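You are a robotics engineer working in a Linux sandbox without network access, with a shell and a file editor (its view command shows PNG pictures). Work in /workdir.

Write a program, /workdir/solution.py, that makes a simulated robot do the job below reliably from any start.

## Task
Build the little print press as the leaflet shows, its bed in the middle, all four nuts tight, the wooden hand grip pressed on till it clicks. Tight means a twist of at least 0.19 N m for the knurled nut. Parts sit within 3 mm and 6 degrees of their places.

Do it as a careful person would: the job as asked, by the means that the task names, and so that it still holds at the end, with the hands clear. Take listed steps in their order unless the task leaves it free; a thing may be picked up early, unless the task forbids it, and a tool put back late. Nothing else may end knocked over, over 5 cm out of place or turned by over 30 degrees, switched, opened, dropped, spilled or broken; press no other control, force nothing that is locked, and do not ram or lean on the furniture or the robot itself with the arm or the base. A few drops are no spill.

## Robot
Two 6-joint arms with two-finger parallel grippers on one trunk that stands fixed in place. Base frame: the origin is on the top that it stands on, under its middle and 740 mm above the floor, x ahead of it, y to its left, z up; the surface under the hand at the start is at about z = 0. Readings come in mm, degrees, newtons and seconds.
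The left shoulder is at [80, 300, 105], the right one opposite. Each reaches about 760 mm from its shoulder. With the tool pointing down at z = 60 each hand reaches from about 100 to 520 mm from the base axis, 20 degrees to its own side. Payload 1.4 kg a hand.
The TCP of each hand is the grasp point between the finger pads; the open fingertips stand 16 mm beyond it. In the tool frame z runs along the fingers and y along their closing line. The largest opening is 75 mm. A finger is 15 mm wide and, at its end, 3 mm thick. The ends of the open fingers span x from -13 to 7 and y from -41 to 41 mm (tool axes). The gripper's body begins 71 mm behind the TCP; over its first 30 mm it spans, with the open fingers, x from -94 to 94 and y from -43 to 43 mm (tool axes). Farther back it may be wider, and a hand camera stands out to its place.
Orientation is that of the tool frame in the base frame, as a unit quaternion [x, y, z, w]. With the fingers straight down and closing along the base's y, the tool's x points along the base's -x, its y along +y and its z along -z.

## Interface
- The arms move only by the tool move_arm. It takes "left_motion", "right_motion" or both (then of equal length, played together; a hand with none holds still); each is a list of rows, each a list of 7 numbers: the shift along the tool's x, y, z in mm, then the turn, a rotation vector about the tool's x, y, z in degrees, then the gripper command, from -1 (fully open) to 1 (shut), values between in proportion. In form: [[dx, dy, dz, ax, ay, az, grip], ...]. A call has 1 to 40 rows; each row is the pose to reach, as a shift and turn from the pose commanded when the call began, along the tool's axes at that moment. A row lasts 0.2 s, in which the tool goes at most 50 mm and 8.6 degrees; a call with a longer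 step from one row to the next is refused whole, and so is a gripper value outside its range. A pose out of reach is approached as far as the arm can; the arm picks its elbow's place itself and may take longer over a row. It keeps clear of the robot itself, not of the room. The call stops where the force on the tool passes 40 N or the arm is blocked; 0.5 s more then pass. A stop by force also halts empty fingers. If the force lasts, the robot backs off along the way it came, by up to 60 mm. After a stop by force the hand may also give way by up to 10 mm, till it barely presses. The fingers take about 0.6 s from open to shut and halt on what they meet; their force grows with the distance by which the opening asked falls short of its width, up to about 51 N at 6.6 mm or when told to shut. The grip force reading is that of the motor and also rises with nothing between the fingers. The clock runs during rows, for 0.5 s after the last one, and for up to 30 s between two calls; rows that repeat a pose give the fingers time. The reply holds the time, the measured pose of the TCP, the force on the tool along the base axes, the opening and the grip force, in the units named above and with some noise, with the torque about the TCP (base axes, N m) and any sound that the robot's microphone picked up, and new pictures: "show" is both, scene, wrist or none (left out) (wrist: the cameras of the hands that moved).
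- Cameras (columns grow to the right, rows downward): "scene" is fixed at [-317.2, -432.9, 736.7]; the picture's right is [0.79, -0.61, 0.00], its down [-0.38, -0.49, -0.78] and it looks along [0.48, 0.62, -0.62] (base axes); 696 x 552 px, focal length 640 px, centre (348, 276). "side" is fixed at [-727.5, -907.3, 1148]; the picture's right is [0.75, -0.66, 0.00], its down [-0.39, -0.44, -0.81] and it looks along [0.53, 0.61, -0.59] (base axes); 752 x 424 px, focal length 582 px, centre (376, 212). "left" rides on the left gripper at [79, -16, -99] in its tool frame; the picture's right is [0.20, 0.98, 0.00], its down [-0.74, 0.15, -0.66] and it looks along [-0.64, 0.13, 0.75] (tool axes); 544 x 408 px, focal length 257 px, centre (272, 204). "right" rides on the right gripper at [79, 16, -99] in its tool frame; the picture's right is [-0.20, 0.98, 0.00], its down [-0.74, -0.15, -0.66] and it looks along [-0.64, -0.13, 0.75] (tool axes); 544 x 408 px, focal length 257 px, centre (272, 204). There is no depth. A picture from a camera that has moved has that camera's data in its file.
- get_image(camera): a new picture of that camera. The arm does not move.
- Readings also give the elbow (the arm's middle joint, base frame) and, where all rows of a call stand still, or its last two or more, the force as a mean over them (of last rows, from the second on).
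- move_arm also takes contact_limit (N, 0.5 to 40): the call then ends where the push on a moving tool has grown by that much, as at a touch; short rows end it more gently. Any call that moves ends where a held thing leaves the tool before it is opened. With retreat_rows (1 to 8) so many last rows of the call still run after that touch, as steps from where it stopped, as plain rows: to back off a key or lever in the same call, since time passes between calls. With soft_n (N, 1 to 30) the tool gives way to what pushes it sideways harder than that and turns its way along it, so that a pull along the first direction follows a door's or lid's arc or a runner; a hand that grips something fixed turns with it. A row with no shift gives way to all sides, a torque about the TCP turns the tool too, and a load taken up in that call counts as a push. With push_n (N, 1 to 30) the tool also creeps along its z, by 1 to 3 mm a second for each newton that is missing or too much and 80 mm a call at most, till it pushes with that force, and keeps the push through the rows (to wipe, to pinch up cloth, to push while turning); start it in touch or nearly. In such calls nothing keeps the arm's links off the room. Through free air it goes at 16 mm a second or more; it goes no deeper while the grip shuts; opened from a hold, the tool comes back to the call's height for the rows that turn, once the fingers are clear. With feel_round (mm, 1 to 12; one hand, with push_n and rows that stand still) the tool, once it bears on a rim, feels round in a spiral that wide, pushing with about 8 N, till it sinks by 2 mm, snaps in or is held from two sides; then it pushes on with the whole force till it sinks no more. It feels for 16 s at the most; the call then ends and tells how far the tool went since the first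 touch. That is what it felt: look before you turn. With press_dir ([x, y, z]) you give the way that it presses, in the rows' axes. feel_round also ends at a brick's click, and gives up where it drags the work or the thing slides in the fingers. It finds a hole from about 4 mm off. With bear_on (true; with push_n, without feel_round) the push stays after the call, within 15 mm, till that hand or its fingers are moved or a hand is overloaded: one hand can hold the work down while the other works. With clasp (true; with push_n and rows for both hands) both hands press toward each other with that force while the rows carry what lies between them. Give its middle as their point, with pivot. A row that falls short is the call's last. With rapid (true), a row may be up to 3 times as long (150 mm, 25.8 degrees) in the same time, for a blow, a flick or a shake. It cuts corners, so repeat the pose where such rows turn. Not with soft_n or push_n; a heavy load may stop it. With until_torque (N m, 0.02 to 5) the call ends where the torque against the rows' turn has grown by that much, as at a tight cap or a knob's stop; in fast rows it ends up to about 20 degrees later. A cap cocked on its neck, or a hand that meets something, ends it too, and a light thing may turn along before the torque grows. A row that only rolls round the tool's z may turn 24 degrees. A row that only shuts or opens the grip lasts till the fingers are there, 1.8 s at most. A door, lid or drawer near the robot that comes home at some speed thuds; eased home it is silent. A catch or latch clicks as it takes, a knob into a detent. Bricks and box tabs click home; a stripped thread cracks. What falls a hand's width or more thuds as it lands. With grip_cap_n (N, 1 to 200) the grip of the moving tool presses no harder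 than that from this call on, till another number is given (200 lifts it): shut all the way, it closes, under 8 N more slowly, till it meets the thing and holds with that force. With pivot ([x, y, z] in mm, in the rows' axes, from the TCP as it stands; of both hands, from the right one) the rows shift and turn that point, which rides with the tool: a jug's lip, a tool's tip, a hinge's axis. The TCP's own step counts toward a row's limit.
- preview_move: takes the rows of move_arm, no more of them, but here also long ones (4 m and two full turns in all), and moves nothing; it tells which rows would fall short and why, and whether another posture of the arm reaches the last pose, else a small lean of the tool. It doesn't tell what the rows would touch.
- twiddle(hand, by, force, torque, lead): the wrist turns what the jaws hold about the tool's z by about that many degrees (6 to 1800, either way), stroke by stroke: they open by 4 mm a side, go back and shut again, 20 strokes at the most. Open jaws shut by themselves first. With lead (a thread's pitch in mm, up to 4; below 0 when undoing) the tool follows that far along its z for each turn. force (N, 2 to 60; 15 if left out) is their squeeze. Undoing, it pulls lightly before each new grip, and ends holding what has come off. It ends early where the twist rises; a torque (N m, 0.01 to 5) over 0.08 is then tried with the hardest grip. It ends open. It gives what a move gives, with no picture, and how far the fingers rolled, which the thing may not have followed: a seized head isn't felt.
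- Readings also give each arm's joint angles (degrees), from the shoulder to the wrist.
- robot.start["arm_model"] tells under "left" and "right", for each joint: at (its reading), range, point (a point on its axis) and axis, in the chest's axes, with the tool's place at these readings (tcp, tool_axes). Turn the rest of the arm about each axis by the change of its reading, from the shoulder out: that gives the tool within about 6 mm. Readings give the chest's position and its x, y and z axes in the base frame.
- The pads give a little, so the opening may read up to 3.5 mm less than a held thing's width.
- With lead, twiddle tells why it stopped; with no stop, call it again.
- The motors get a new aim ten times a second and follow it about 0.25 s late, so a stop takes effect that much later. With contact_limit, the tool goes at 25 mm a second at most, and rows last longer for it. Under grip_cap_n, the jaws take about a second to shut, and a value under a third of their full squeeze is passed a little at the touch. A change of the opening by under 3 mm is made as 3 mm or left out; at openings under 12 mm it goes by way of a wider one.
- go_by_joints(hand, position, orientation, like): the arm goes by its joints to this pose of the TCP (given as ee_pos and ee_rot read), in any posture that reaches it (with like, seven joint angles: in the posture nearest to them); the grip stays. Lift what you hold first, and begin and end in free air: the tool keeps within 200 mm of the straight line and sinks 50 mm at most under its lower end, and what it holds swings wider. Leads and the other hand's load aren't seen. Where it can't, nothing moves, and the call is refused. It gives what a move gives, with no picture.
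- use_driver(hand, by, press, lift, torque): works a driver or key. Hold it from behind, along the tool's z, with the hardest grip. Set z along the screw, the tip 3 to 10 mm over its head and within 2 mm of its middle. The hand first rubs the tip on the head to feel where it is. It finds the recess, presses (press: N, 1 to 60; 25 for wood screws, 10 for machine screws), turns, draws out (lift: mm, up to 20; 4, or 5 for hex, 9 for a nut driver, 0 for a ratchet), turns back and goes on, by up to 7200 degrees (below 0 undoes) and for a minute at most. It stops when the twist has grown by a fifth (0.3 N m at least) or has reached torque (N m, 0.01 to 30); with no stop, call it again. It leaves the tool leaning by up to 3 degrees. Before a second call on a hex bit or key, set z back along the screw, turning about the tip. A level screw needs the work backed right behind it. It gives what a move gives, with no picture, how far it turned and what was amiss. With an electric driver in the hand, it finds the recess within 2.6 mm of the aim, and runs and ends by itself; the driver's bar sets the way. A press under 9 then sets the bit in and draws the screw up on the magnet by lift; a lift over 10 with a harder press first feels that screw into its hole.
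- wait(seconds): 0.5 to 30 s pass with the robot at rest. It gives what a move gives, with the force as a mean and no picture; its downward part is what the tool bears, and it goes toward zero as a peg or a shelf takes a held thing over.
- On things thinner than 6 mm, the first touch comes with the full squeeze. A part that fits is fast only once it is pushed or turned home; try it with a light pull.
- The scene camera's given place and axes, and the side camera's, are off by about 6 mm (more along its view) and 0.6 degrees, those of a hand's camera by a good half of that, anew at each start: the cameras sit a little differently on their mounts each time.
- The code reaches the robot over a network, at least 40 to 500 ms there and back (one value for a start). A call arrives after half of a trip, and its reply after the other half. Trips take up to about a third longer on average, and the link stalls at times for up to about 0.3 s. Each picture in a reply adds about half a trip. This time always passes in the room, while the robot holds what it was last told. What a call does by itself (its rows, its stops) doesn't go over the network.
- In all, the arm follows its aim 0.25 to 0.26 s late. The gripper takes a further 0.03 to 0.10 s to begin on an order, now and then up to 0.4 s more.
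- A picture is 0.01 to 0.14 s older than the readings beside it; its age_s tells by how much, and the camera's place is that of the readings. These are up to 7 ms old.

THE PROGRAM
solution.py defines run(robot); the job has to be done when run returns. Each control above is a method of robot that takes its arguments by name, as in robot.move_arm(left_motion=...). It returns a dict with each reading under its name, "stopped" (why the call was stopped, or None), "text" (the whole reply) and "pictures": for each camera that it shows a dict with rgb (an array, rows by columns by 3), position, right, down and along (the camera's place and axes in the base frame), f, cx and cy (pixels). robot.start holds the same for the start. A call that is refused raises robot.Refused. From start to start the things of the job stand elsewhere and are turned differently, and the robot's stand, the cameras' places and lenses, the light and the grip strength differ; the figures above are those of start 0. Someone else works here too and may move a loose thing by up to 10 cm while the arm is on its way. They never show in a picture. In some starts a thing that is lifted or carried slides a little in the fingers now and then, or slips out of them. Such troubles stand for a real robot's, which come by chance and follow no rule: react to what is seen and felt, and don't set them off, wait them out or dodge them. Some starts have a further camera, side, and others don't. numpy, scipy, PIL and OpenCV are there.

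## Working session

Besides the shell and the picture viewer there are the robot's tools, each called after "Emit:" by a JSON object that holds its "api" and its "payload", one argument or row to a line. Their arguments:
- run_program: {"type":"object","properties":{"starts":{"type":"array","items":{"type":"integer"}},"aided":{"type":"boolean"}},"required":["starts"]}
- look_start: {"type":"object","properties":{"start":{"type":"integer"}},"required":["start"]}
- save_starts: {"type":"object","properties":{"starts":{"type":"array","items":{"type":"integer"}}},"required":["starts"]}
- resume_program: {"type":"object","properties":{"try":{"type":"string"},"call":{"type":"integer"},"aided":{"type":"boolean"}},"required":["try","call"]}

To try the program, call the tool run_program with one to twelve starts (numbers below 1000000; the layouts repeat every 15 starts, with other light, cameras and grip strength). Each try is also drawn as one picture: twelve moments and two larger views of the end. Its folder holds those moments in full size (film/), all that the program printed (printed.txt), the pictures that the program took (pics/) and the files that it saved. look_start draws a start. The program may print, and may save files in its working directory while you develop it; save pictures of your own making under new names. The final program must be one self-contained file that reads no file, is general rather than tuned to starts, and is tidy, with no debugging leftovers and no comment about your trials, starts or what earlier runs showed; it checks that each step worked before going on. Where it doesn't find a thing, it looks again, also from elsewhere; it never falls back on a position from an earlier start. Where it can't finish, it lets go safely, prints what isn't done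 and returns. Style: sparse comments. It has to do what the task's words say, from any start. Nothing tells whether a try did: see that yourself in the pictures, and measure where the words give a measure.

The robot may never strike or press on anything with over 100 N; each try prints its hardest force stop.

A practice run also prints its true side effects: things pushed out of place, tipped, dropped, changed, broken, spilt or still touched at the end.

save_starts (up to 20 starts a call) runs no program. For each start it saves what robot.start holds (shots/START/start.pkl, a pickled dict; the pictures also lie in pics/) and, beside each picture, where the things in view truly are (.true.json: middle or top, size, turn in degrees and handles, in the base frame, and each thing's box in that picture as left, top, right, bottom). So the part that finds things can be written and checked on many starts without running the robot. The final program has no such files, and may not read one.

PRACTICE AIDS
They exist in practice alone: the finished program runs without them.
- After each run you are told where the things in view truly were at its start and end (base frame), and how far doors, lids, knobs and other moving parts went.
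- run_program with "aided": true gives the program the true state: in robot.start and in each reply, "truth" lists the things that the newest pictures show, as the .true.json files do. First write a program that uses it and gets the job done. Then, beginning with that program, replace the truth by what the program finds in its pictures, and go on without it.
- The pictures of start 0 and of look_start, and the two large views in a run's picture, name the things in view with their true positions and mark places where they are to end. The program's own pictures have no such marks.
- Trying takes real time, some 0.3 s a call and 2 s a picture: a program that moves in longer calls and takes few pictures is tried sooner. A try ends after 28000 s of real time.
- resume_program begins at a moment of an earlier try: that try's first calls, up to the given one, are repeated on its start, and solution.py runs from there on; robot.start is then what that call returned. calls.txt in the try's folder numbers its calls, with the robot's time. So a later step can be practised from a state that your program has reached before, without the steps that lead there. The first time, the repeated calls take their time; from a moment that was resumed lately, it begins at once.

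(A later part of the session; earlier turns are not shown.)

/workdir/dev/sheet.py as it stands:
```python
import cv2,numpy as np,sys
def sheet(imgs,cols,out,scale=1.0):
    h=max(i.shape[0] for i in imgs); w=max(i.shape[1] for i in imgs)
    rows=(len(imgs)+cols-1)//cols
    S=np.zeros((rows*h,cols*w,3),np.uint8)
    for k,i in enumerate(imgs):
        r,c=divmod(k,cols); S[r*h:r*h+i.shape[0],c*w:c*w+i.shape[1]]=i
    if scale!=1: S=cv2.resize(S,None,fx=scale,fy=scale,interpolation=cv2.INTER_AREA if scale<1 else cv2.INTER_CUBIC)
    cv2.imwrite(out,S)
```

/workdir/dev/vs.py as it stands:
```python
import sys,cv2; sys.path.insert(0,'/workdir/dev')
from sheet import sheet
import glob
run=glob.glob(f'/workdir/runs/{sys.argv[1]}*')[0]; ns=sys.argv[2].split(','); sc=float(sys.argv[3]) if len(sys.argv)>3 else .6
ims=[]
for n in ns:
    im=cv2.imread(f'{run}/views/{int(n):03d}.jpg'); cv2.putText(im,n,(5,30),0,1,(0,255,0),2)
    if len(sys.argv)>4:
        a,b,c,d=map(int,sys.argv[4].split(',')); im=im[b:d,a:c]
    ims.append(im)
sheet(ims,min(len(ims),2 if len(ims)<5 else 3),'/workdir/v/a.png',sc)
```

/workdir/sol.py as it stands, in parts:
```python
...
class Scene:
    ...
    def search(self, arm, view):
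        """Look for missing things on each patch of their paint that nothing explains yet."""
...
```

```bash
cd /workdir && python dev/vs.py 030_start60 117,118,119,120 1.0 && cat src/b_parts.py
```

```text
# ---------------------------------------------------------------- the kit

PLATE, POST_TOP = 14.0, 109.0
THREAD, LEAD, TIGHT = 7.5, 1.25, 0.42
POST_X, POST_Y, FORK_X, FORK_Y = 52.0, 28.0, 31.2, 64.9
SIGNS = list(itertools.product((1, -1), repeat=2))


def base_shape():
    shape = Shape("black").slab(69.3, 89.5, 1.5, PLATE, 4)
    floor, top = PLATE + 21.8, PLATE + 34.6
    fork = ((-8.2, PLATE), (8.2, PLATE), (8.2, top), (3.6, top), (3.6, floor), (-3.6, floor), (-3.6, top), (-8.2, top))
    for sx, sy in SIGNS:
        x, y = sx * POST_X, sy * POST_Y
        shape.rod((x, y, 0), 2, 3.95, PLATE + 1, POST_TOP - 3, 4, False).ring((x, y, POST_TOP), 2, 3.0, 14)
        shape.solid((x, y, POST_TOP - 1.5), (3.3, 3.3, 1.5), 2, False)
        x, y = sx * FORK_X, sy * FORK_Y
        shape.solid((x, y, (PLATE + floor) / 2), (2.4, 8.2, (floor - PLATE) / 2))
        for side in (1, -1):
            shape.solid((x, y + side * 5.9, (PLATE + top) / 2), (2.4, 2.3, (top - PLATE) / 2))
            shape.loop([(x + side * 2.4, y + dy, z) for dy, z in fork], 5)
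    return shape


def block_shape(colour, height, notch):
    shape = Shape(colour).solid((0, 0, (height - notch) / 2), (40, 8, (height - notch) / 2))
    cut = [(4.6, height), (4.6, height - notch), (-4.6, height - notch), (-4.6, height)] if notch else []
    shape.prism([(-39.85, 0), (39.85, 0), (39.85, height)] + cut + [(-39.85, height)], 7.88, 2.5)
    for side in (1, -1):
        if notch:
            shape.solid((side * 22.3, 0, height - notch / 2), (17.7, 8, notch / 2))
        shape.ring((side * POST_Y, 0, height), 2, 4.7, 20).ring((side * POST_Y, 0, 0), 2, 4.7, 20)
    return shape


def roller_shape(colour, radius, face, half, pin, back, front):
    shape = Shape(colour).rod((0, 0, 0), 0, radius, 1 - half, half - 1, 5).solid((0, 0, 0), (half, face, face), 0, False)
    for side, end in ((-1, back), (1, front)):
        shape.ring((side * half, 0, 0), 0, face, int(14 + 2 * radius)).ring((side * end, 0, 0), 0, pin - 0.7, 8)
        shape.rod((0, 0, 0), 0, pin, *sorted((side * half, side * end)), 3, False)
    return shape


def bed_shape():
    return Shape("clay").slab(85.8, 27.75, 0, 8).loop([(30.8, 18.6, 8), (-30.8, 18.6, 8), (-30.8, -18.6, 8), (30.8, -18.6, 8)])


def lino_shape():
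    shape = Shape("grey").slab(29.9, 17.9, 0, 8, 2)
    shape.painted[0] = False
    return shape.solid((0, 0, 7.6), (29.95, 17.95, 0.45))


def nut_shape():
    shape = Shape("black", 0.35).rod((0, 0, 0), 2, 12.45, 6, 16, 2).solid((0, 0, 3), (8, 8, 3), 2)
    shape.ring((0, 0, 16), 2, 12.45, 46).ring((0, 0, 6), 2, 12.45, 46).ring((0, 0, 0), 2, 8, 16)
    return shape.ring((0, 0, 16), 2, 4.5, 10).ring((0, 0, 0), 2, 4.5, 10)


def wheel_shape():
    shape = Shape("walnut", 0.4).rod((0, 0, 0), 0, 26, -8.5, 8.5, 2).ring((-8.5, 0, 0), 0, 4.1, 16)
    shape.rod((0, 0, 0), 0, 9.8, 8.5, 12.3, 2, False).ring((12.3, 0, 0), 0, 9.8, 20)
    return shape.ring((-8.5, 0, 0), 0, 26, 50).ring((8.5, 0, 0), 0, 26, 50)


def rack_shape():
    """The board and cradles round the brass roller."""
    shape = Shape().solid((0, 20, 2.5), (73, 106, 2.5))
    for side, (y, x) in itertools.product((1, -1), ((-60, 50), (0, 50), (55, 32), (105, 32))):
        shape.solid((side * x, y, 13), (4, 8, 13))
    return shape


class Kind:
    """A sort of part in one way of lying. Its x runs along it, and the fingers close along its y.

    along, lows: where the fingertips may take it. turns: the turns that leave it as it was.
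    perches: the heights of its origin on its stand. seats: its places on the base. entry: how
    far from its seat it first meets its guides. flips: the turns in a hand that it takes to set it upright.
    """

    def __init__(self, name, shape, count=1, perches=(), width=0, along=(0,), lows=(), turns=((0, 0), (180, 0)),
                 seats=(), entry=0.0, stand=None, flips=0):
        self.name, self.shape, self.count, self.perches, self.width = name, shape, count, perches, width
        self.seats, self.entry, self.stand, self.home, self.slots = seats, entry, stand, self, (0,)
        self.family, self.frame, self.tumbles, self.flips = self, np.eye(4), [], flips
        self.turns = [(turn(2, yaw) @ turn(0, roll), abs(roll) / 20) for yaw, roll in turns]
        self.rolls = any(roll for yaw, roll in turns)
        self.period = min([yaw for yaw, roll in turns if yaw] + [360])
        self.size, self.rise = np.ptp(shape.bounds(), axis=0).max(), max(0.0, -shape.bounds()[0][2])
        self.span = min(self.size / 2, 45) if self.size > 55 else 0
        self.core, self.hull = shape.core(), shape.hull()
        self.grips = []
        for yaw in (0, 180) if self.period == 360 else (0,):
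            for s, low, pitch in itertools.product(along, lows, range(-70, 71, 5) if flips else PITCHES):
                attitude = pointing(yaw, pitch)
                tips = carry(attitude, [(7.5, 0, 16), (-5, 0, 16), (-17, 0, 2)])[:, 2].min()
                grip = shift(s - 10 * attitude[0, 2], 0, low - tips) @ attitude
                cost = abs(s - along[0]) / 18 + abs(low - lows[0]) / 7 + (abs(pitch - 10) / (50 if flips else 22)) ** 1.5
                self.grips.append((cost, grip))
        self.grips.sort(key=lambda option: option[0])

    def tumble(self, rot, flips, along, lows, turns=((0, 0),), colour=None):
        """Add a way in which the part may lie after a fall."""
        low, high = self.shape.moved(rot).bounds()
        frame = shift(*-(low + high)[:2] / 2, -low[2]) @ rot
        kind = Kind(self.name, self.shape.moved(frame), 0, (), high[1] - low[1], along, lows, turns, flips=flips)
        kind.family, kind.frame = self, frame
        if colour:
            kind.shape.colour, kind.shape.painted = colour, np.ones_like(kind.shape.painted)
        self.tumbles.append(kind)

    def ways_down(self, rest):
        """Poses in which a held part can be let go to lie as rest, in the axes of that, each with its cost."""
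        links = [np.eye(4)] if rest is self else [rest.frame @ m @ inv(self.frame) for m, _ in self.family.turns]
        links = {tuple(link[2, :3].round(2) + 0): link for link in links if abs(link[2, 1]) < 0.01}
        points, ways = np.vstack(self.shape.cages()), []
        for link, tilt in itertools.product(links.values(), range(-80, 81, 5 if self.flips else 10)):
            level, tilted = carry(link, points), carry(link @ turn(1, tilt), points)
            pivot = tilted[:, 2].argmin()
            lever = carry(link, self.core.mean(0)) - level[pivot]
            balance = np.degrees(np.arctan2(abs(lever @ np.cross(link[:3, 1], UP)), lever[2])) + 1e-3
            # A plate can only be turned past its edge if it is let go a little above the table.
            for height in (0, 12, 24) if abs(tilt) > 55 else (0,):
                if abs(tilt) < max(balance - 10, 1):
                    way = shift(*(level - tilted)[pivot, :2], height - rest.rise - tilted[pivot, 2]) @ link @ turn(1, tilt)
                    ways += [(m @ way, cost + 3 * (tilt / balance) ** 2 + abs(tilt) / 10 + height / 12) for m, cost in rest.turns]
        return ways


PITCHES = (-45, -30, -20, -10, 0, 8, 15, 22, 30, 40, 50)
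ROLLS = (0, 15, -15, 30, -30)
ROLLING = tuple(itertools.product((0, 180), ROLLS))
EITHER_WAY, ROUND = ((0, 0), (180, 0)), tuple((yaw, 0) for yaw in range(0, 360, 20))
BLOCK_ALONG = (0, 8, -8, 16, -16)


def block_seats(level):
    return [flat(side * POST_X, 0, PLATE + level, 90) for side in (1, -1)]


BASE = Kind("press base", base_shape())
LEAFLET = Shape().solid((45, 0, 150), (55, 222, 160))
SHORT = Kind("short bearing block", block_shape("teal", 21.9, 8.7), 2, (), 16, BLOCK_ALONG, (10, 13),
             seats=block_seats(0), entry=POST_TOP - PLATE)
GUIDE = Kind("white guide roller", roller_shape("white", 5.6, 4.9, 28.1, 3.0, 38, 38), 2, (11, 21), 12, (0, 10, -10), (-3.5,),
             ROLLING, [flat(0, side * FORK_Y, PLATE + 24.2, 0) for side in (1, -1)], 16.5)
STEEL = Kind("steel roller", roller_shape("grey", 12.9, 12.2, 43, 3.9, 61, 61), 1, (22,), 26, (0, 7, -7, 14), (-8, -6),
             ROLLING, [flat(0, 0, PLATE + 17.2, 0)], 17.5)
BED = Kind("bed", bed_shape(), 1, (13,), 56, (0, 15, -15, 30, -30, 42, -42, 48, -48), (-2.5, 2),
           seats=[flat(0, 0, PLATE + 30.2, 90)], entry=4.5, stand=Shape().solid((0, 0, 6.5), (60, 22, 6.5)))
LINO = Kind("lino block", lino_shape(), 1, (), 36, (0, 10, -10), (4.5,),
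            seats=[flat(0, 0, PLATE + 35.2, 90)], entry=3)
TALL = Kind("tall bearing block", block_shape("red", 38.4, 8.4), 2, (), 16, BLOCK_ALONG, (16, 22, 27),
            seats=block_seats(22), entry=POST_TOP - PLATE - 22)
BRASS = Kind("brass roller", roller_shape("brass", 12.9, 12.2, 43, 3.9, 61, 80), 1, (22,), 26, (0, 7, -7, 14, -14), (-8, -6),
             tuple((0, roll) for roll in ROLLS), [flat(0, 0, PLATE + 56.1, yaw) for yaw in (0, 180)], 17.5, rack_shape())
YOKE = Kind("yoke", block_shape("yellow", 19.8, 0), 2, (), 16, BLOCK_ALONG + (22, -22), (4, 7.5, 11),
            seats=block_seats(60.5), entry=POST_TOP - PLATE - 60.5)
NUT = Kind("nut", nut_shape(), 4, (), 25, (0,), (7,), ROUND,
           [shift(sx * POST_X, sy * POST_Y, PLATE + 80.5) for sx, sy in SIGNS], POST_TOP - PLATE - 80.5)
WHEEL = Kind("hand grip", wheel_shape(), 1, (31,), 52, (0,), (-8,), ((0, 0), (0, 30), (0, -30)),
             [flat(side * 71.5, 0, PLATE + 56.1, 90 - 90 * side) for side in (1, -1)], 17,
             Shape().solid((0, 0, 2.5), (28, 33, 2.5)).solid((11.8, 0, 8), (2, 26, 7)).solid((-11.8, 0, 8), (2, 26, 7)))
GUIDE.home, GUIDE.slots = BRASS, (55, 105)
STEEL.home, STEEL.slots = BRASS, (-60,)
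# How short of their seats these are let go, and how much more is allowed.
STOPS = {NUT: (THREAD, 3.0), WHEEL: (1.5, 3.5)}
BEARERS = {LINO: BED, WHEEL: BRASS}
BED_ENDS = Kind("bed", BED.shape, 1, (), 56, (79, -79, 70, -70), (2, 5.5))
PARTS = (SHORT, GUIDE, STEEL, BED, LINO, TALL, BRASS, YOKE, NUT, WHEEL)

ENDS = (26, -26, 18, -18, 0)
for block in (SHORT, TALL, YOKE):
    block.tumble(turn(0, 90), 2, ENDS, (3,), EITHER_WAY if block is YOKE else ((0, 0),))
    block.tumble(turn(1, 90), 1, (0, 4, -4), (60, 50), EITHER_WAY if block is YOKE else ((0, 0),))
    if block is not YOKE:
        block.tumble(turn(0, 180), 2, ENDS, (block.shape.bounds()[1][2] - 17,), EITHER_WAY)
BED.tumble(turn(0, 180), 1, (70, -70, 55, -55, 30, -30), (1.8,), EITHER_WAY)
LINO.tumble(turn(0, 180), 1, (18, -18, 23, -23, 0), (1.8,), EITHER_WAY, "pale")
NUT.tumble(turn(0, 180), 2, (0,), (3, 6), ROUND)
NUT.tumble(turn(1, 90), 1, (3, 5), (7, 4))
WHEEL.tumble(turn(1, -90), 1, (0,), (2,), ROUND)
WHEEL.tumble(turn(1, 90), 1, (0,), (5,), ROUND)
# Paints that can be taken for each other.
ALIKE = (("black",), ("teal",), ("red",), ("yellow", "brass"), ("grey", "white"), ("clay",), ("walnut",), ("pale",))
```

View /workdir/v/a.png

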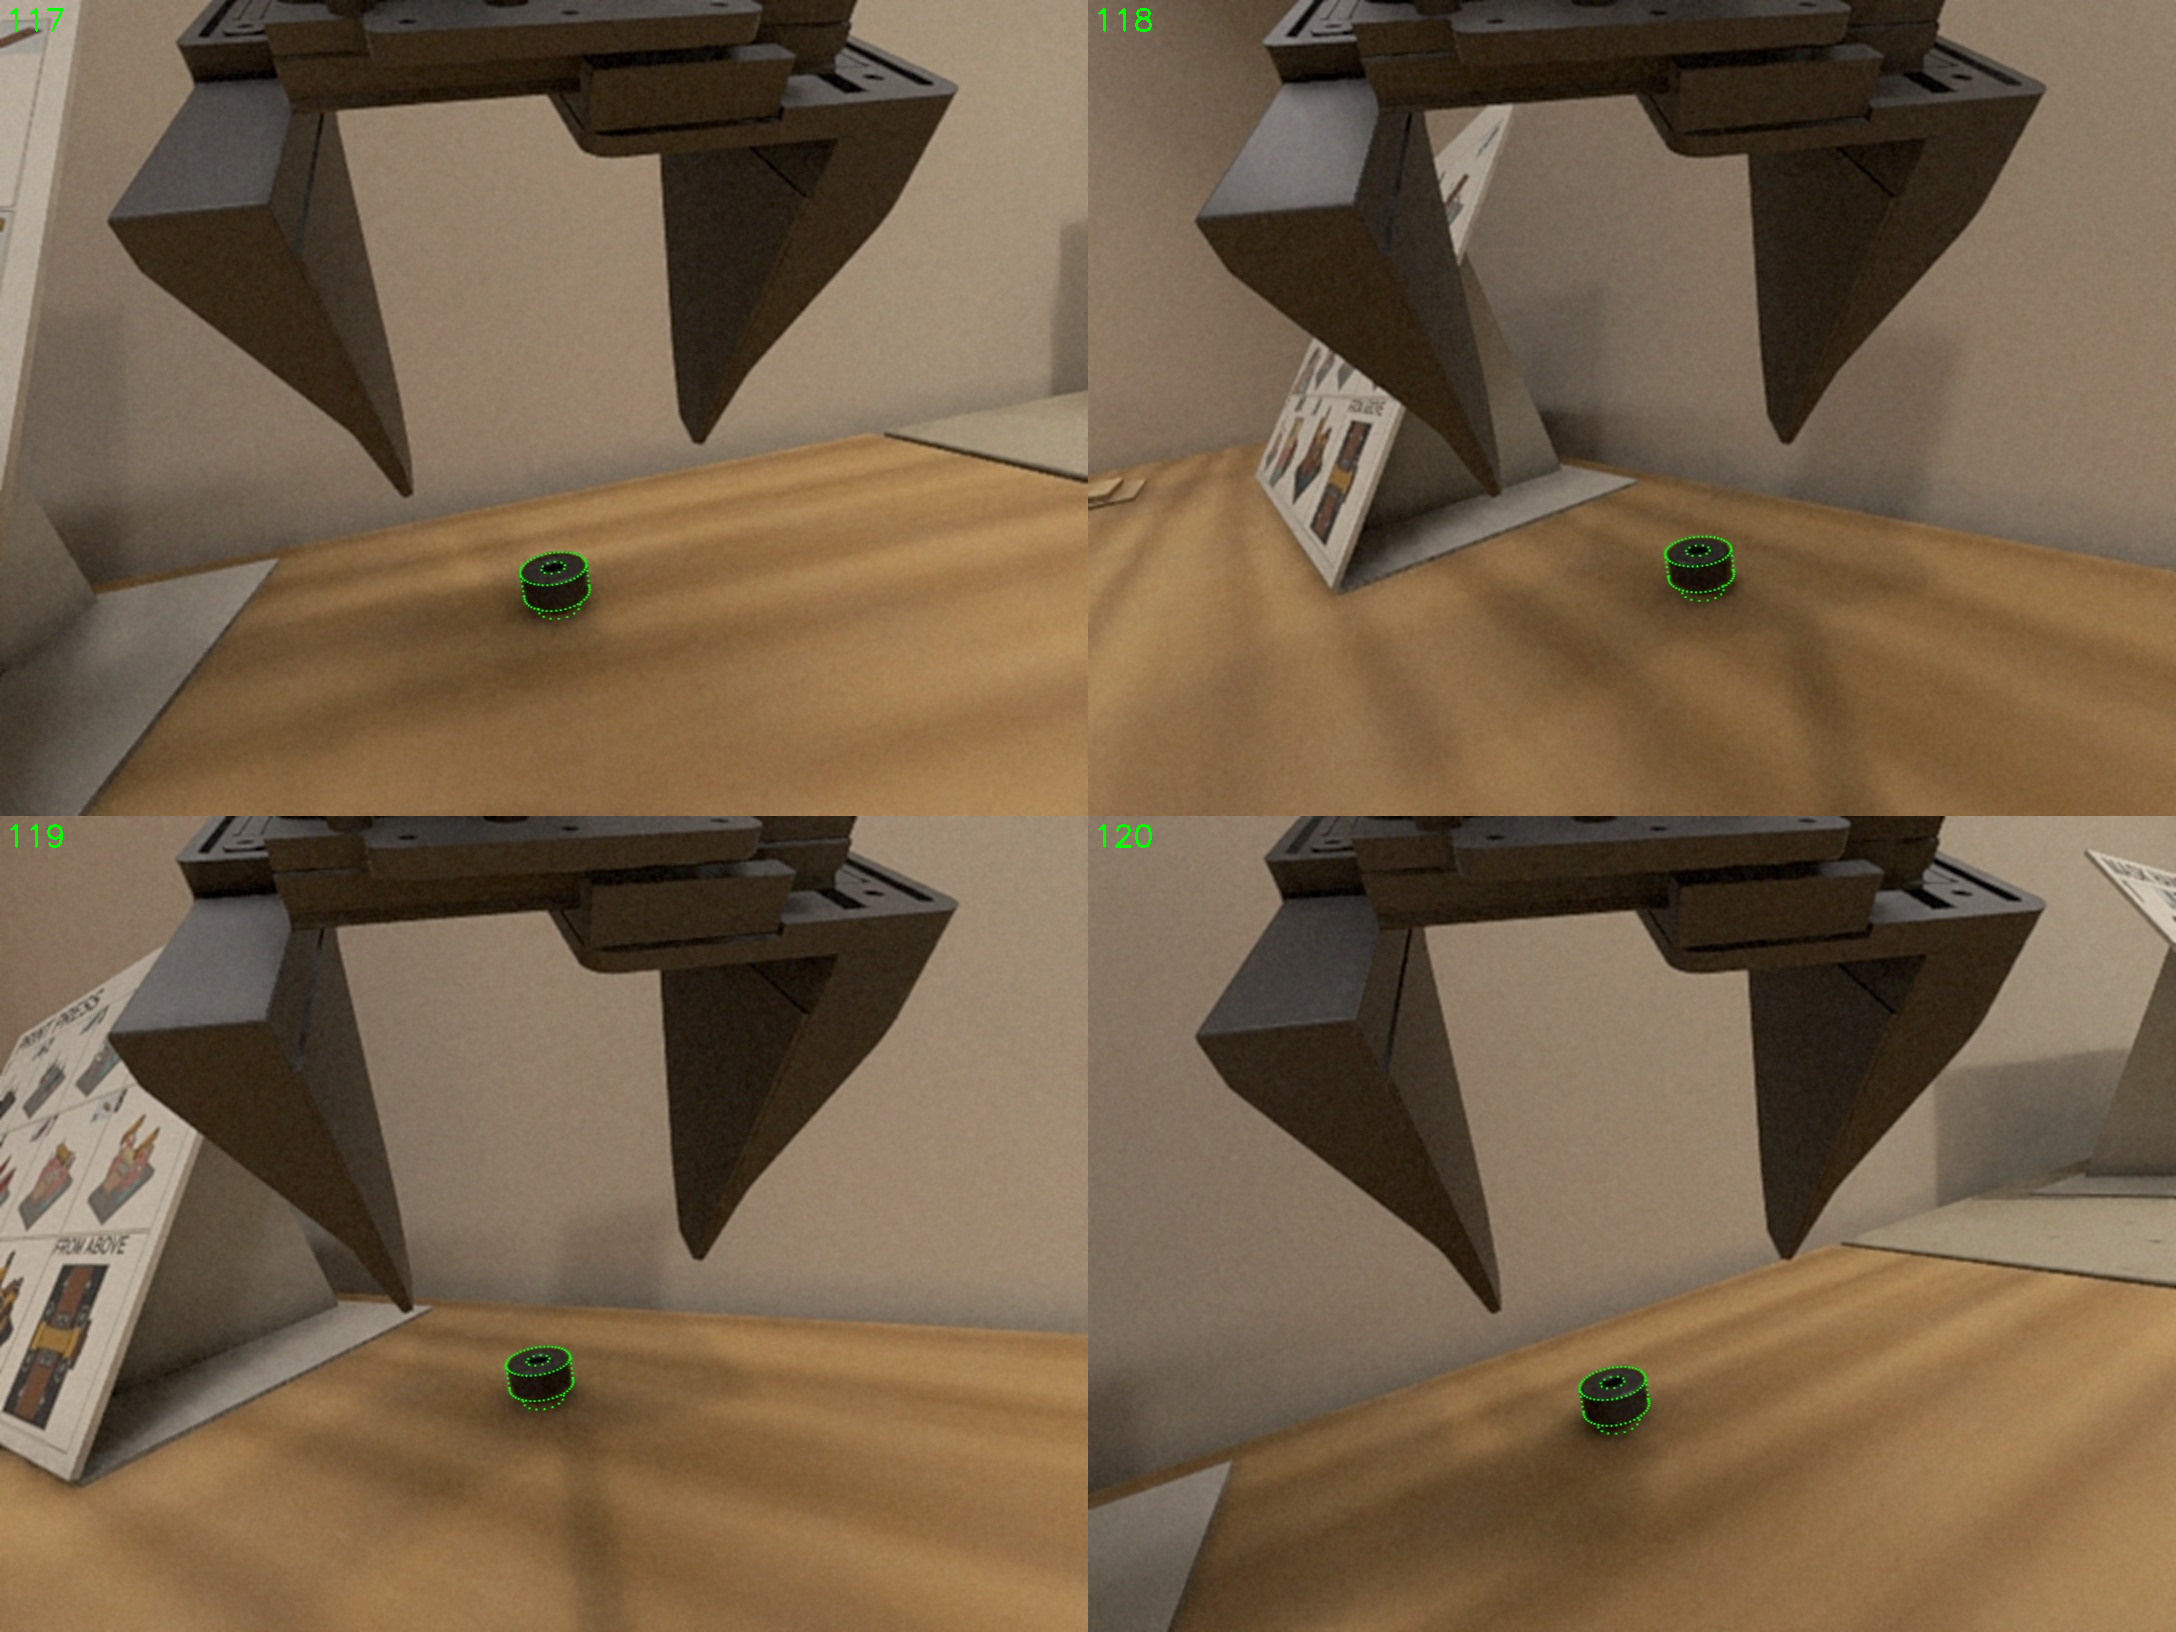

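```bash
cd /workdir && cat > dev/zs.py <<'E'
import re,glob,sys,numpy as np,collections
rows=collections.defaultdict(list)
for f in sorted(sum([glob.glob(f'/workdir/runs/{r}*/out.txt') for r in sys.argv[1:]],[])):
    L=open(f).read().split('\n')
    for i,l in enumerate(L):
        m=re.search(r'GRIP (.*) gap ([\d.]+)',l)
        if not m: continue
        name=m[1]
        j=i
        while 'view' not in L[j]: j-=1
        side=L[j].split()[4]; tcp=np.array(re.search(r'tcp \[(.*?)\]',L[j])[1].split(),float)
        for k in range(j,i):
            mm=re.search(r'learn %s d \[(.*?)\]'%name,L[k])
            if mm:
                d=np.array(mm[1].split(),float); r=np.hypot(tcp[0]-60,tcp[1]-(300 if side=='left' else -300))
                rows[name].append((f.split('/')[3][-2:],side[0],int(r),d[2],float(m[2]))); break
for n,R in rows.items():
    z=np.array([r[3] for r in R]); print(n,len(R),'mean %.1f sd %.1f'%(z.mean(),z.std()),[f'{a}{b}{c}:{d:.1f}/{g:.0f}' for a,b,c,d,g in R if abs(d)>2.5 or g<5])
E
python dev/zs.py 025 026 029 030
```

```text
short bearing block 35 mean -0.5 sd 3.4 ['47r418:4.4/0', '45l359:-4.1/15', '45r470:-4.6/15', '46r359:-5.4/15', '46r410:-3.4/15', '49r526:5.9/15', '50l451:-3.9/15', '50l452:-5.4/15', '60r478:-8.3/15', '62r419:5.9/15', '66l437:4.2/15', '67r392:7.7/15']
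white guide roller 29 mean -0.1 sd 1.8 ['48r333:-3.2/10', '49r339:4.6/11', '50l462:4.5/10']
steel roller 17 mean -0.9 sd 1.7 ['46l455:-4.5/25', '61l456:-4.3/25']
bed 24 mean -0.3 sd 1.7 ['46r533:-3.6/56', '50l315:-2.6/56', '61r537:2.8/55', '66l326:-4.8/55']
lino block 18 mean -0.2 sd 1.6 ['50l304:-2.8/35', '67r421:-3.1/35']
tall bearing block 31 mean -0.2 sd 2.1 ['45r439:-3.4/16', '59l194:7.7/15', '60r437:-2.6/16', '61l113:4.2/16']
brass roller 12 mean -0.7 sd 1.3 ['49r309:2.7/25']
yoke 32 mean -0.1 sd 1.5 ['60l438:2.8/15', '63r364:3.2/15', '66l153:2.1/0', '67l168:0.2/0']
nut 64 mean -0.9 sd 2.8 ['48l442:3.6/24', '45r403:-4.6/24', '45r498:-8.1/24', '49l237:1.4/0', '49l343:3.1/24', '50l318:2.6/24', '59r441:3.5/24', '59r308:3.0/24', '60r393:-2.5/24', '60r492:-8.1/0', '60r506:-5.0/0', '60r514:-6.2/0', '60r510:-5.1/0', '60r532:-8.5/0', '60r522:-5.6/0', '60r534:-3.9/0', '60r542:-4.4/0', '60r410:-1.8/0', '60r364:-1.1/0', '63l435:2.8/25', '63r365:-2.9/24', '66r426:-4.4/24', '66r419:-3.0/24']
hand grip 15 mean 2.2 sd 1.6 ['47r203:2.7/52', '49r208:4.0/51', '49r253:5.1/52', '50r213:2.7/51', '59r326:3.7/51', '61r185:2.9/52', '63r201:2.8/52', '67r250:2.7/52']
```

```bash
cd /workdir && cat src/d_body.py
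```

```text
# ---------------------------------------------------------------- the arms' build

LINKS = ((20, 0, 0), (0, 0, 264), (245, 0, 60), (74, 0, 0), (0, 0, 0), (166.3, 0, -44))
JOINT_AXES = (2, 1, 1, 1, 2, 0)
LOW, HIGH = np.array([-173, -88, -88, -88, -88, -118]), np.array([148, 118, 85, 88, 88, 118])
OPEN = 75.0
# The four middle joints with the hand drawn up, and drawn in.
TUCKS = ((-8, -8, 75, 0), (-42, 26, 80, 0))
# A finger's cross-sections: z, front x, back x, thickness.
FINGER = np.array([(16, 7.5, -5, 3), (2, 7.5, -17.3, 5), (-7, 7.5, -23.3, 6.5), (-31, 8, -41, 15.2),
                   (-53, 9, -67, 25), (-63, 10, -90, 25)])
# The balls by which the robot itself reckons a finger.
FINGER_GUARDS = np.array([(2, 3, 2, 13), (0, 17, -52, 17), (-33, -12, -53, 45)])
# Balls round the arm: the joint that carries each, its centre and its radius.
LINK_BALLS = ((1, (0, 0, 190), 38), (2, (0, 0, 0), 50), (2, (55, 0, 55), 48), (2, (120, 0, 60), 38), (2, (185, 0, 60), 38),
              (3, (0, 0, 0), 46), (3, (40, 0, 40), 36), (3, (74, 0, 55), 38), (3, (74, 0, 0), 38))


def frames(foot, q):
    """The frame of each joint, and last that of the tool."""
    m, out = shift(*foot), []
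    for axis, angle, link in zip(JOINT_AXES, q, LINKS):
        m = m @ turn(axis, angle)
        out.append(m)
        m = m @ shift(*link)
    return out + [m @ turn(1, 90)]


def joints(foot, tool):
    """The joint angles for tool poses; a pose out of reach gets a stretched elbow."""
    wrist = tool[..., :3, :] @ (-44, 0, -166.3, 1) - foot
    swing = np.arctan2(wrist[..., 1], wrist[..., 0])
    c, s = np.cos(swing)[..., None], np.sin(swing)[..., None]
    ahead, aside = c * tool[..., 0, :] + s * tool[..., 1, :], c * tool[..., 1, :] - s * tool[..., 0, :]
    pitch = np.arctan2(-tool[..., 2, 2], ahead[..., 2])
    out = np.hypot(wrist[..., 0], wrist[..., 1]) - 20 - 74 * np.cos(pitch)
    up, fore = wrist[..., 2] + 74 * np.sin(pitch), np.hypot(245, 60)
    bend = np.arccos(np.clip((out ** 2 + up ** 2 - 264 ** 2 - fore ** 2) / (2 * 264 * fore), -1, 1))
    shoulder = np.arctan2(out, up) - np.arctan2(fore * np.sin(bend), 264 + fore * np.cos(bend))
    elbow = bend - np.arctan2(245, 60)
    return np.degrees(np.stack([swing, shoulder, elbow, pitch - shoulder - elbow, np.arcsin(np.clip(aside[..., 2], -1, 1)),
                                np.arctan2(aside[..., 0], aside[..., 1])], -1))


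def leeway(foot, q):
    """Degrees left to the nearest joint limit, or to a nearly stretched elbow."""
    q = q * (np.sign(foot[1]), 1, 1, 1, 1, 1)
    return np.minimum(np.minimum(q - LOW, HIGH - q).min(-1), (q[..., 2] + 56) / 2)


def jacobian(chain):
    """The tool's motion in its own axes for a degree of each joint."""
    back = inv(chain[-1])
    return np.radians(np.transpose([adjoint(back @ m)[:, 3 + axis] for m, axis in zip(chain, JOINT_AXES)]))


def gravity_load(chain):
    """Rough torque of the arm's weight on the shoulder, elbow and first two wrist joints (N m)."""
    at = [m[:3, 3] for m in chain]
    masses = (((at[1] + at[2]) / 2, 10), ((at[2] + at[3]) / 2, 10), (at[4], 7), (carry(chain[6], (-35, 0, -90)), 8))
    return np.array([np.cross(sum((p - at[j]) * weight for p, weight in masses[j - 1:]), -UP) @ chain[j][:3, JOINT_AXES[j]]
                     for j in range(1, 5)]) / 1000


def finger_points():
    points = []
    for z in np.linspace(16, -63, 18):
        front, back, thick = (np.interp(-z, -FINGER[:, 0], FINGER[:, i]) for i in (1, 2, 3))
        points += [(x, y, z, 0) for x in np.linspace(back, front, int((front - back) / 5) + 2) for y in (0, thick)]
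        points += [(x, y, z, 0) for y in np.linspace(0, thick, int(thick / 5) + 2)[1:-1] for x in (back, front)]
    return np.array(points)


FINGER_POINTS = finger_points()
PALM = np.array([(x, y, z, 6) for x in np.linspace(-87, 4, 12) for y in np.linspace(-44, 44, 12) for z in (-69, -82)
                 if z == -69 or abs(y) == 44 or x in (-87, 4)])


def housing_balls(sign):
    """The gripper's motor, the camera and its stick."""
    return np.array([(-44, 0, -105, 36), (-44, 0, -140, 36), (5, -8 * sign, -125, 16), (30, -11 * sign, -120, 14),
                     (55, -14 * sign, -115, 14), (85, -17 * sign, -107, 25)], float)


Hand = collections.namedtuple("Hand", "balls guards")
MIRROR = (1, -1, 1, 1)


def hand_balls(sign, gap):
    finger, guard = FINGER_POINTS + (0, gap / 2, 0, 0), FINGER_GUARDS + (0, gap / 2, 0, 0)
    return Hand(np.vstack([finger, finger * MIRROR, PALM, housing_balls(sign)]),
                np.vstack([guard, guard * MIRROR, (85, -19 * sign, -110, 23)]))


def guard_gap(foot, q, guards):
    """About how far a hand is from where the robot halts it, short of its own feet and upper arm."""
    chain = frames(foot, q)
    points, other = carry(chain[-1], guards[:, :3]), foot * (1, -1, 1)
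    starts = np.array([carry(chain[1], (-9, 0, -16)), carry(chain[0], (8, 0, -1)), other, foot - (0, 67, 67), other - (0, 67, 67)])
    runs = np.array([280 * chain[1][:3, 2], UP, UP, (0, 134, 0), (0, 134, 0)])
    off = points[:, None] - starts
    off -= np.clip((off * runs).sum(2) / (runs ** 2).sum(1), 0, 1)[..., None] * runs
    return (np.linalg.norm(off, axis=2) - (40, 48, 55, 38, 38) - guards[:, 3:]).min()


def hand_shape(sign, gap):
    shape = Shape().solid((-41.5, 0, -75.5), (51.5, 50, 12.5))
    for side, z in itertools.product((1, -1), (-60, -52, -44, -36, -28, -20, -12, -4, 4, 12)):
        front, back, thick = (np.interp(2 - z, -FINGER[:, 0], FINGER[:, i]) for i in (1, 2, 3))
        shape.solid(((front + back) / 2, side * (gap + thick) / 2, z), ((front - back) / 2, thick / 2, 4))
    for *centre, radius in housing_balls(sign):
        shape.solid(centre, (radius,) * 3, 2)
    return shape


def link_balls(chain):
    return np.array([(*carry(chain[j], centre), radius) for j, centre, radius in LINK_BALLS])


def placed(m, balls):
    return np.c_[carry(m, balls[:, :3]), balls[:, 3]]


def finger_outline():
    """The open fingers' outline as the hand camera sees it."""
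    shape = Shape().solid((0, 0, -80), (30, 40, 1))
    for side in (1, -1):
        inner = [(x, side * OPEN / 2, z) for x, z in ((7, 16), (-4.8, 16), (-17.3, 2), (-23.3, -7), (-37.3, -27))]
        outer = [(7, side * (OPEN / 2 + y), z) for y, z in ((0, 16), (2.55, 16), (6.35, -7), (15.1, -31))]
        for corners in (inner, outer):
            for p, q in zip(corners, corners[1:]):
                shape.line(p, q, 1.4)
    return shape


FINGERS = Kind("fingers", finger_outline())


def trunk_shape(feet):
    shape = Shape().solid((0, 0, 30), (58, 58, 30), 2).solid((-10, 0, 400), (42, 42, 400), 2)
    for x, y, z in feet:
        shape.solid((x, y, 32), (42, 42, 32), 2).solid((x + 8, y, z), (52, 52, 45), 2).solid((x, y, 2), (40, 102, 2))
    return shape


class Room:
    """What one arm has to keep clear of."""

    FAR = 36.0

    def __init__(self, arm, obstacles, left_edge):
        self.arm, self.left_edge, self.offset = arm, left_edge, arm.q - arm.read_q
        self.obstacles = [(shape, inv(at)) for shape, at in obstacles]
        boxes = np.array([carry(at, shape.corners()) for shape, at in obstacles])
        self.lows, self.highs = boxes.min(1), boxes.max(1)

    def gap_to(self, balls):
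        points, radii = balls[:, :3], balls[:, 3]
        low, high = points - (radii + self.FAR)[:, None], points + (radii + self.FAR)[:, None]
        least = self.FAR
        for i in np.flatnonzero(((self.lows < high.max(0)) & (self.highs > low.min(0))).all(1)):
            near = ((high > self.lows[i]) & (low < self.highs[i])).all(1)
            if near.any():
                shape, back = self.obstacles[i]
                least = min(least, (shape.distance(carry(back, points[near])) - radii[near]).min())
        return least

    def clearance(self, q, hand):
        chain = frames(self.arm.foot, q)
        balls, links = placed(chain[-1], hand.balls), link_balls(chain)
        both = np.vstack([balls, links])
        own = carry(inv(chain[1]), balls[:, :3])
        own[:, 2] -= np.clip(own[:, 2], 0, 264)
        own = (np.linalg.norm(own, axis=1) - balls[:, 3]).min() - 40
        own = min(own, (guard_gap(self.arm.foot, q - self.offset, hand.guards) + 2) / 2.3)
        # The gap to its own body is known well, so it needs less to spare.
        return min((both[:, 2] - both[:, 3]).min(), self.left_edge - (both[:, 1] + both[:, 3]).max(),
                   own + 3 * max(0, own - 5), self.gap_to(balls), self.gap_to(links))

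    def routes(self, start, goal, hand):
        """Clear ways from start to goal, each as the joint angles to pass."""
        foot = self.arm.foot
        ends = [(frames(foot, q)[-1][:3, 3], self.clearance(q, hand) - 1.5) for q in (start, goal)]

        def clear(a, b, margin=10):
            length, t = np.radians(np.abs(b - a)) @ (480, 450, 400, 260, 190, 110) + 1, 0.0
            while t < 1:
                q = a + t * (b - a)
                tcp = frames(foot, q)[-1][:3, 3]
                spare = self.clearance(q, hand) - min(margin, *(c + 0.2 * np.linalg.norm(tcp - p) for p, c in ends))
                if spare < 0:
                    return False
                t += (spare + 9) / length
            return True

        def tucked(q, share, tuck):
            return q + share * (np.r_[q[0], tuck, q[5]] - q)

        def allowed(q):
            return leeway(foot, q) >= min(4, leeway(foot, start), leeway(foot, goal))

        shares = sorted(itertools.product((0, 0.2, 0.45, 0.7, 1), repeat=2), key=sum)
        for margin, tuck, (a, b) in itertools.product((16, 10), TUCKS, shares):
            stops = [start, tucked(start, a, tuck), tucked(goal, b, tuck), goal]
            if all(map(allowed, stops)) and all(clear(p, q, margin) for p, q in zip(stops, stops[1:]) if np.any(p != q)):
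                yield stops
        # Else grow a tree of ways from each end till the two meet.
        trees = [[start]], [[goal]]
        for step in range(700):
            near, far = trees[step % 2], trees[1 - step % 2]
            way = near[RNG.integers(len(near))]
            if RNG.random() < 0.4:
                q = joints(foot, shift(*RNG.normal((0, 0, 40), 22)) @ frames(foot, way[-1])[-1])
            else:
                q = tucked(way[-1], RNG.random() / 2, TUCKS[RNG.integers(2)]) + RNG.normal(0, (14, 10, 10, 8, 12, 22)) * RNG.random()
            if allowed(q) and clear(way[-1], q):
                near.append(way + [q])
                rest = min(far, key=lambda other: np.abs(other[-1] - q).max() + RNG.uniform(0, 30))
                if clear(q, rest[-1]):
                    stops = near[-1] + rest[::-1]
                    yield stops[::-1] if step % 2 else stops
```

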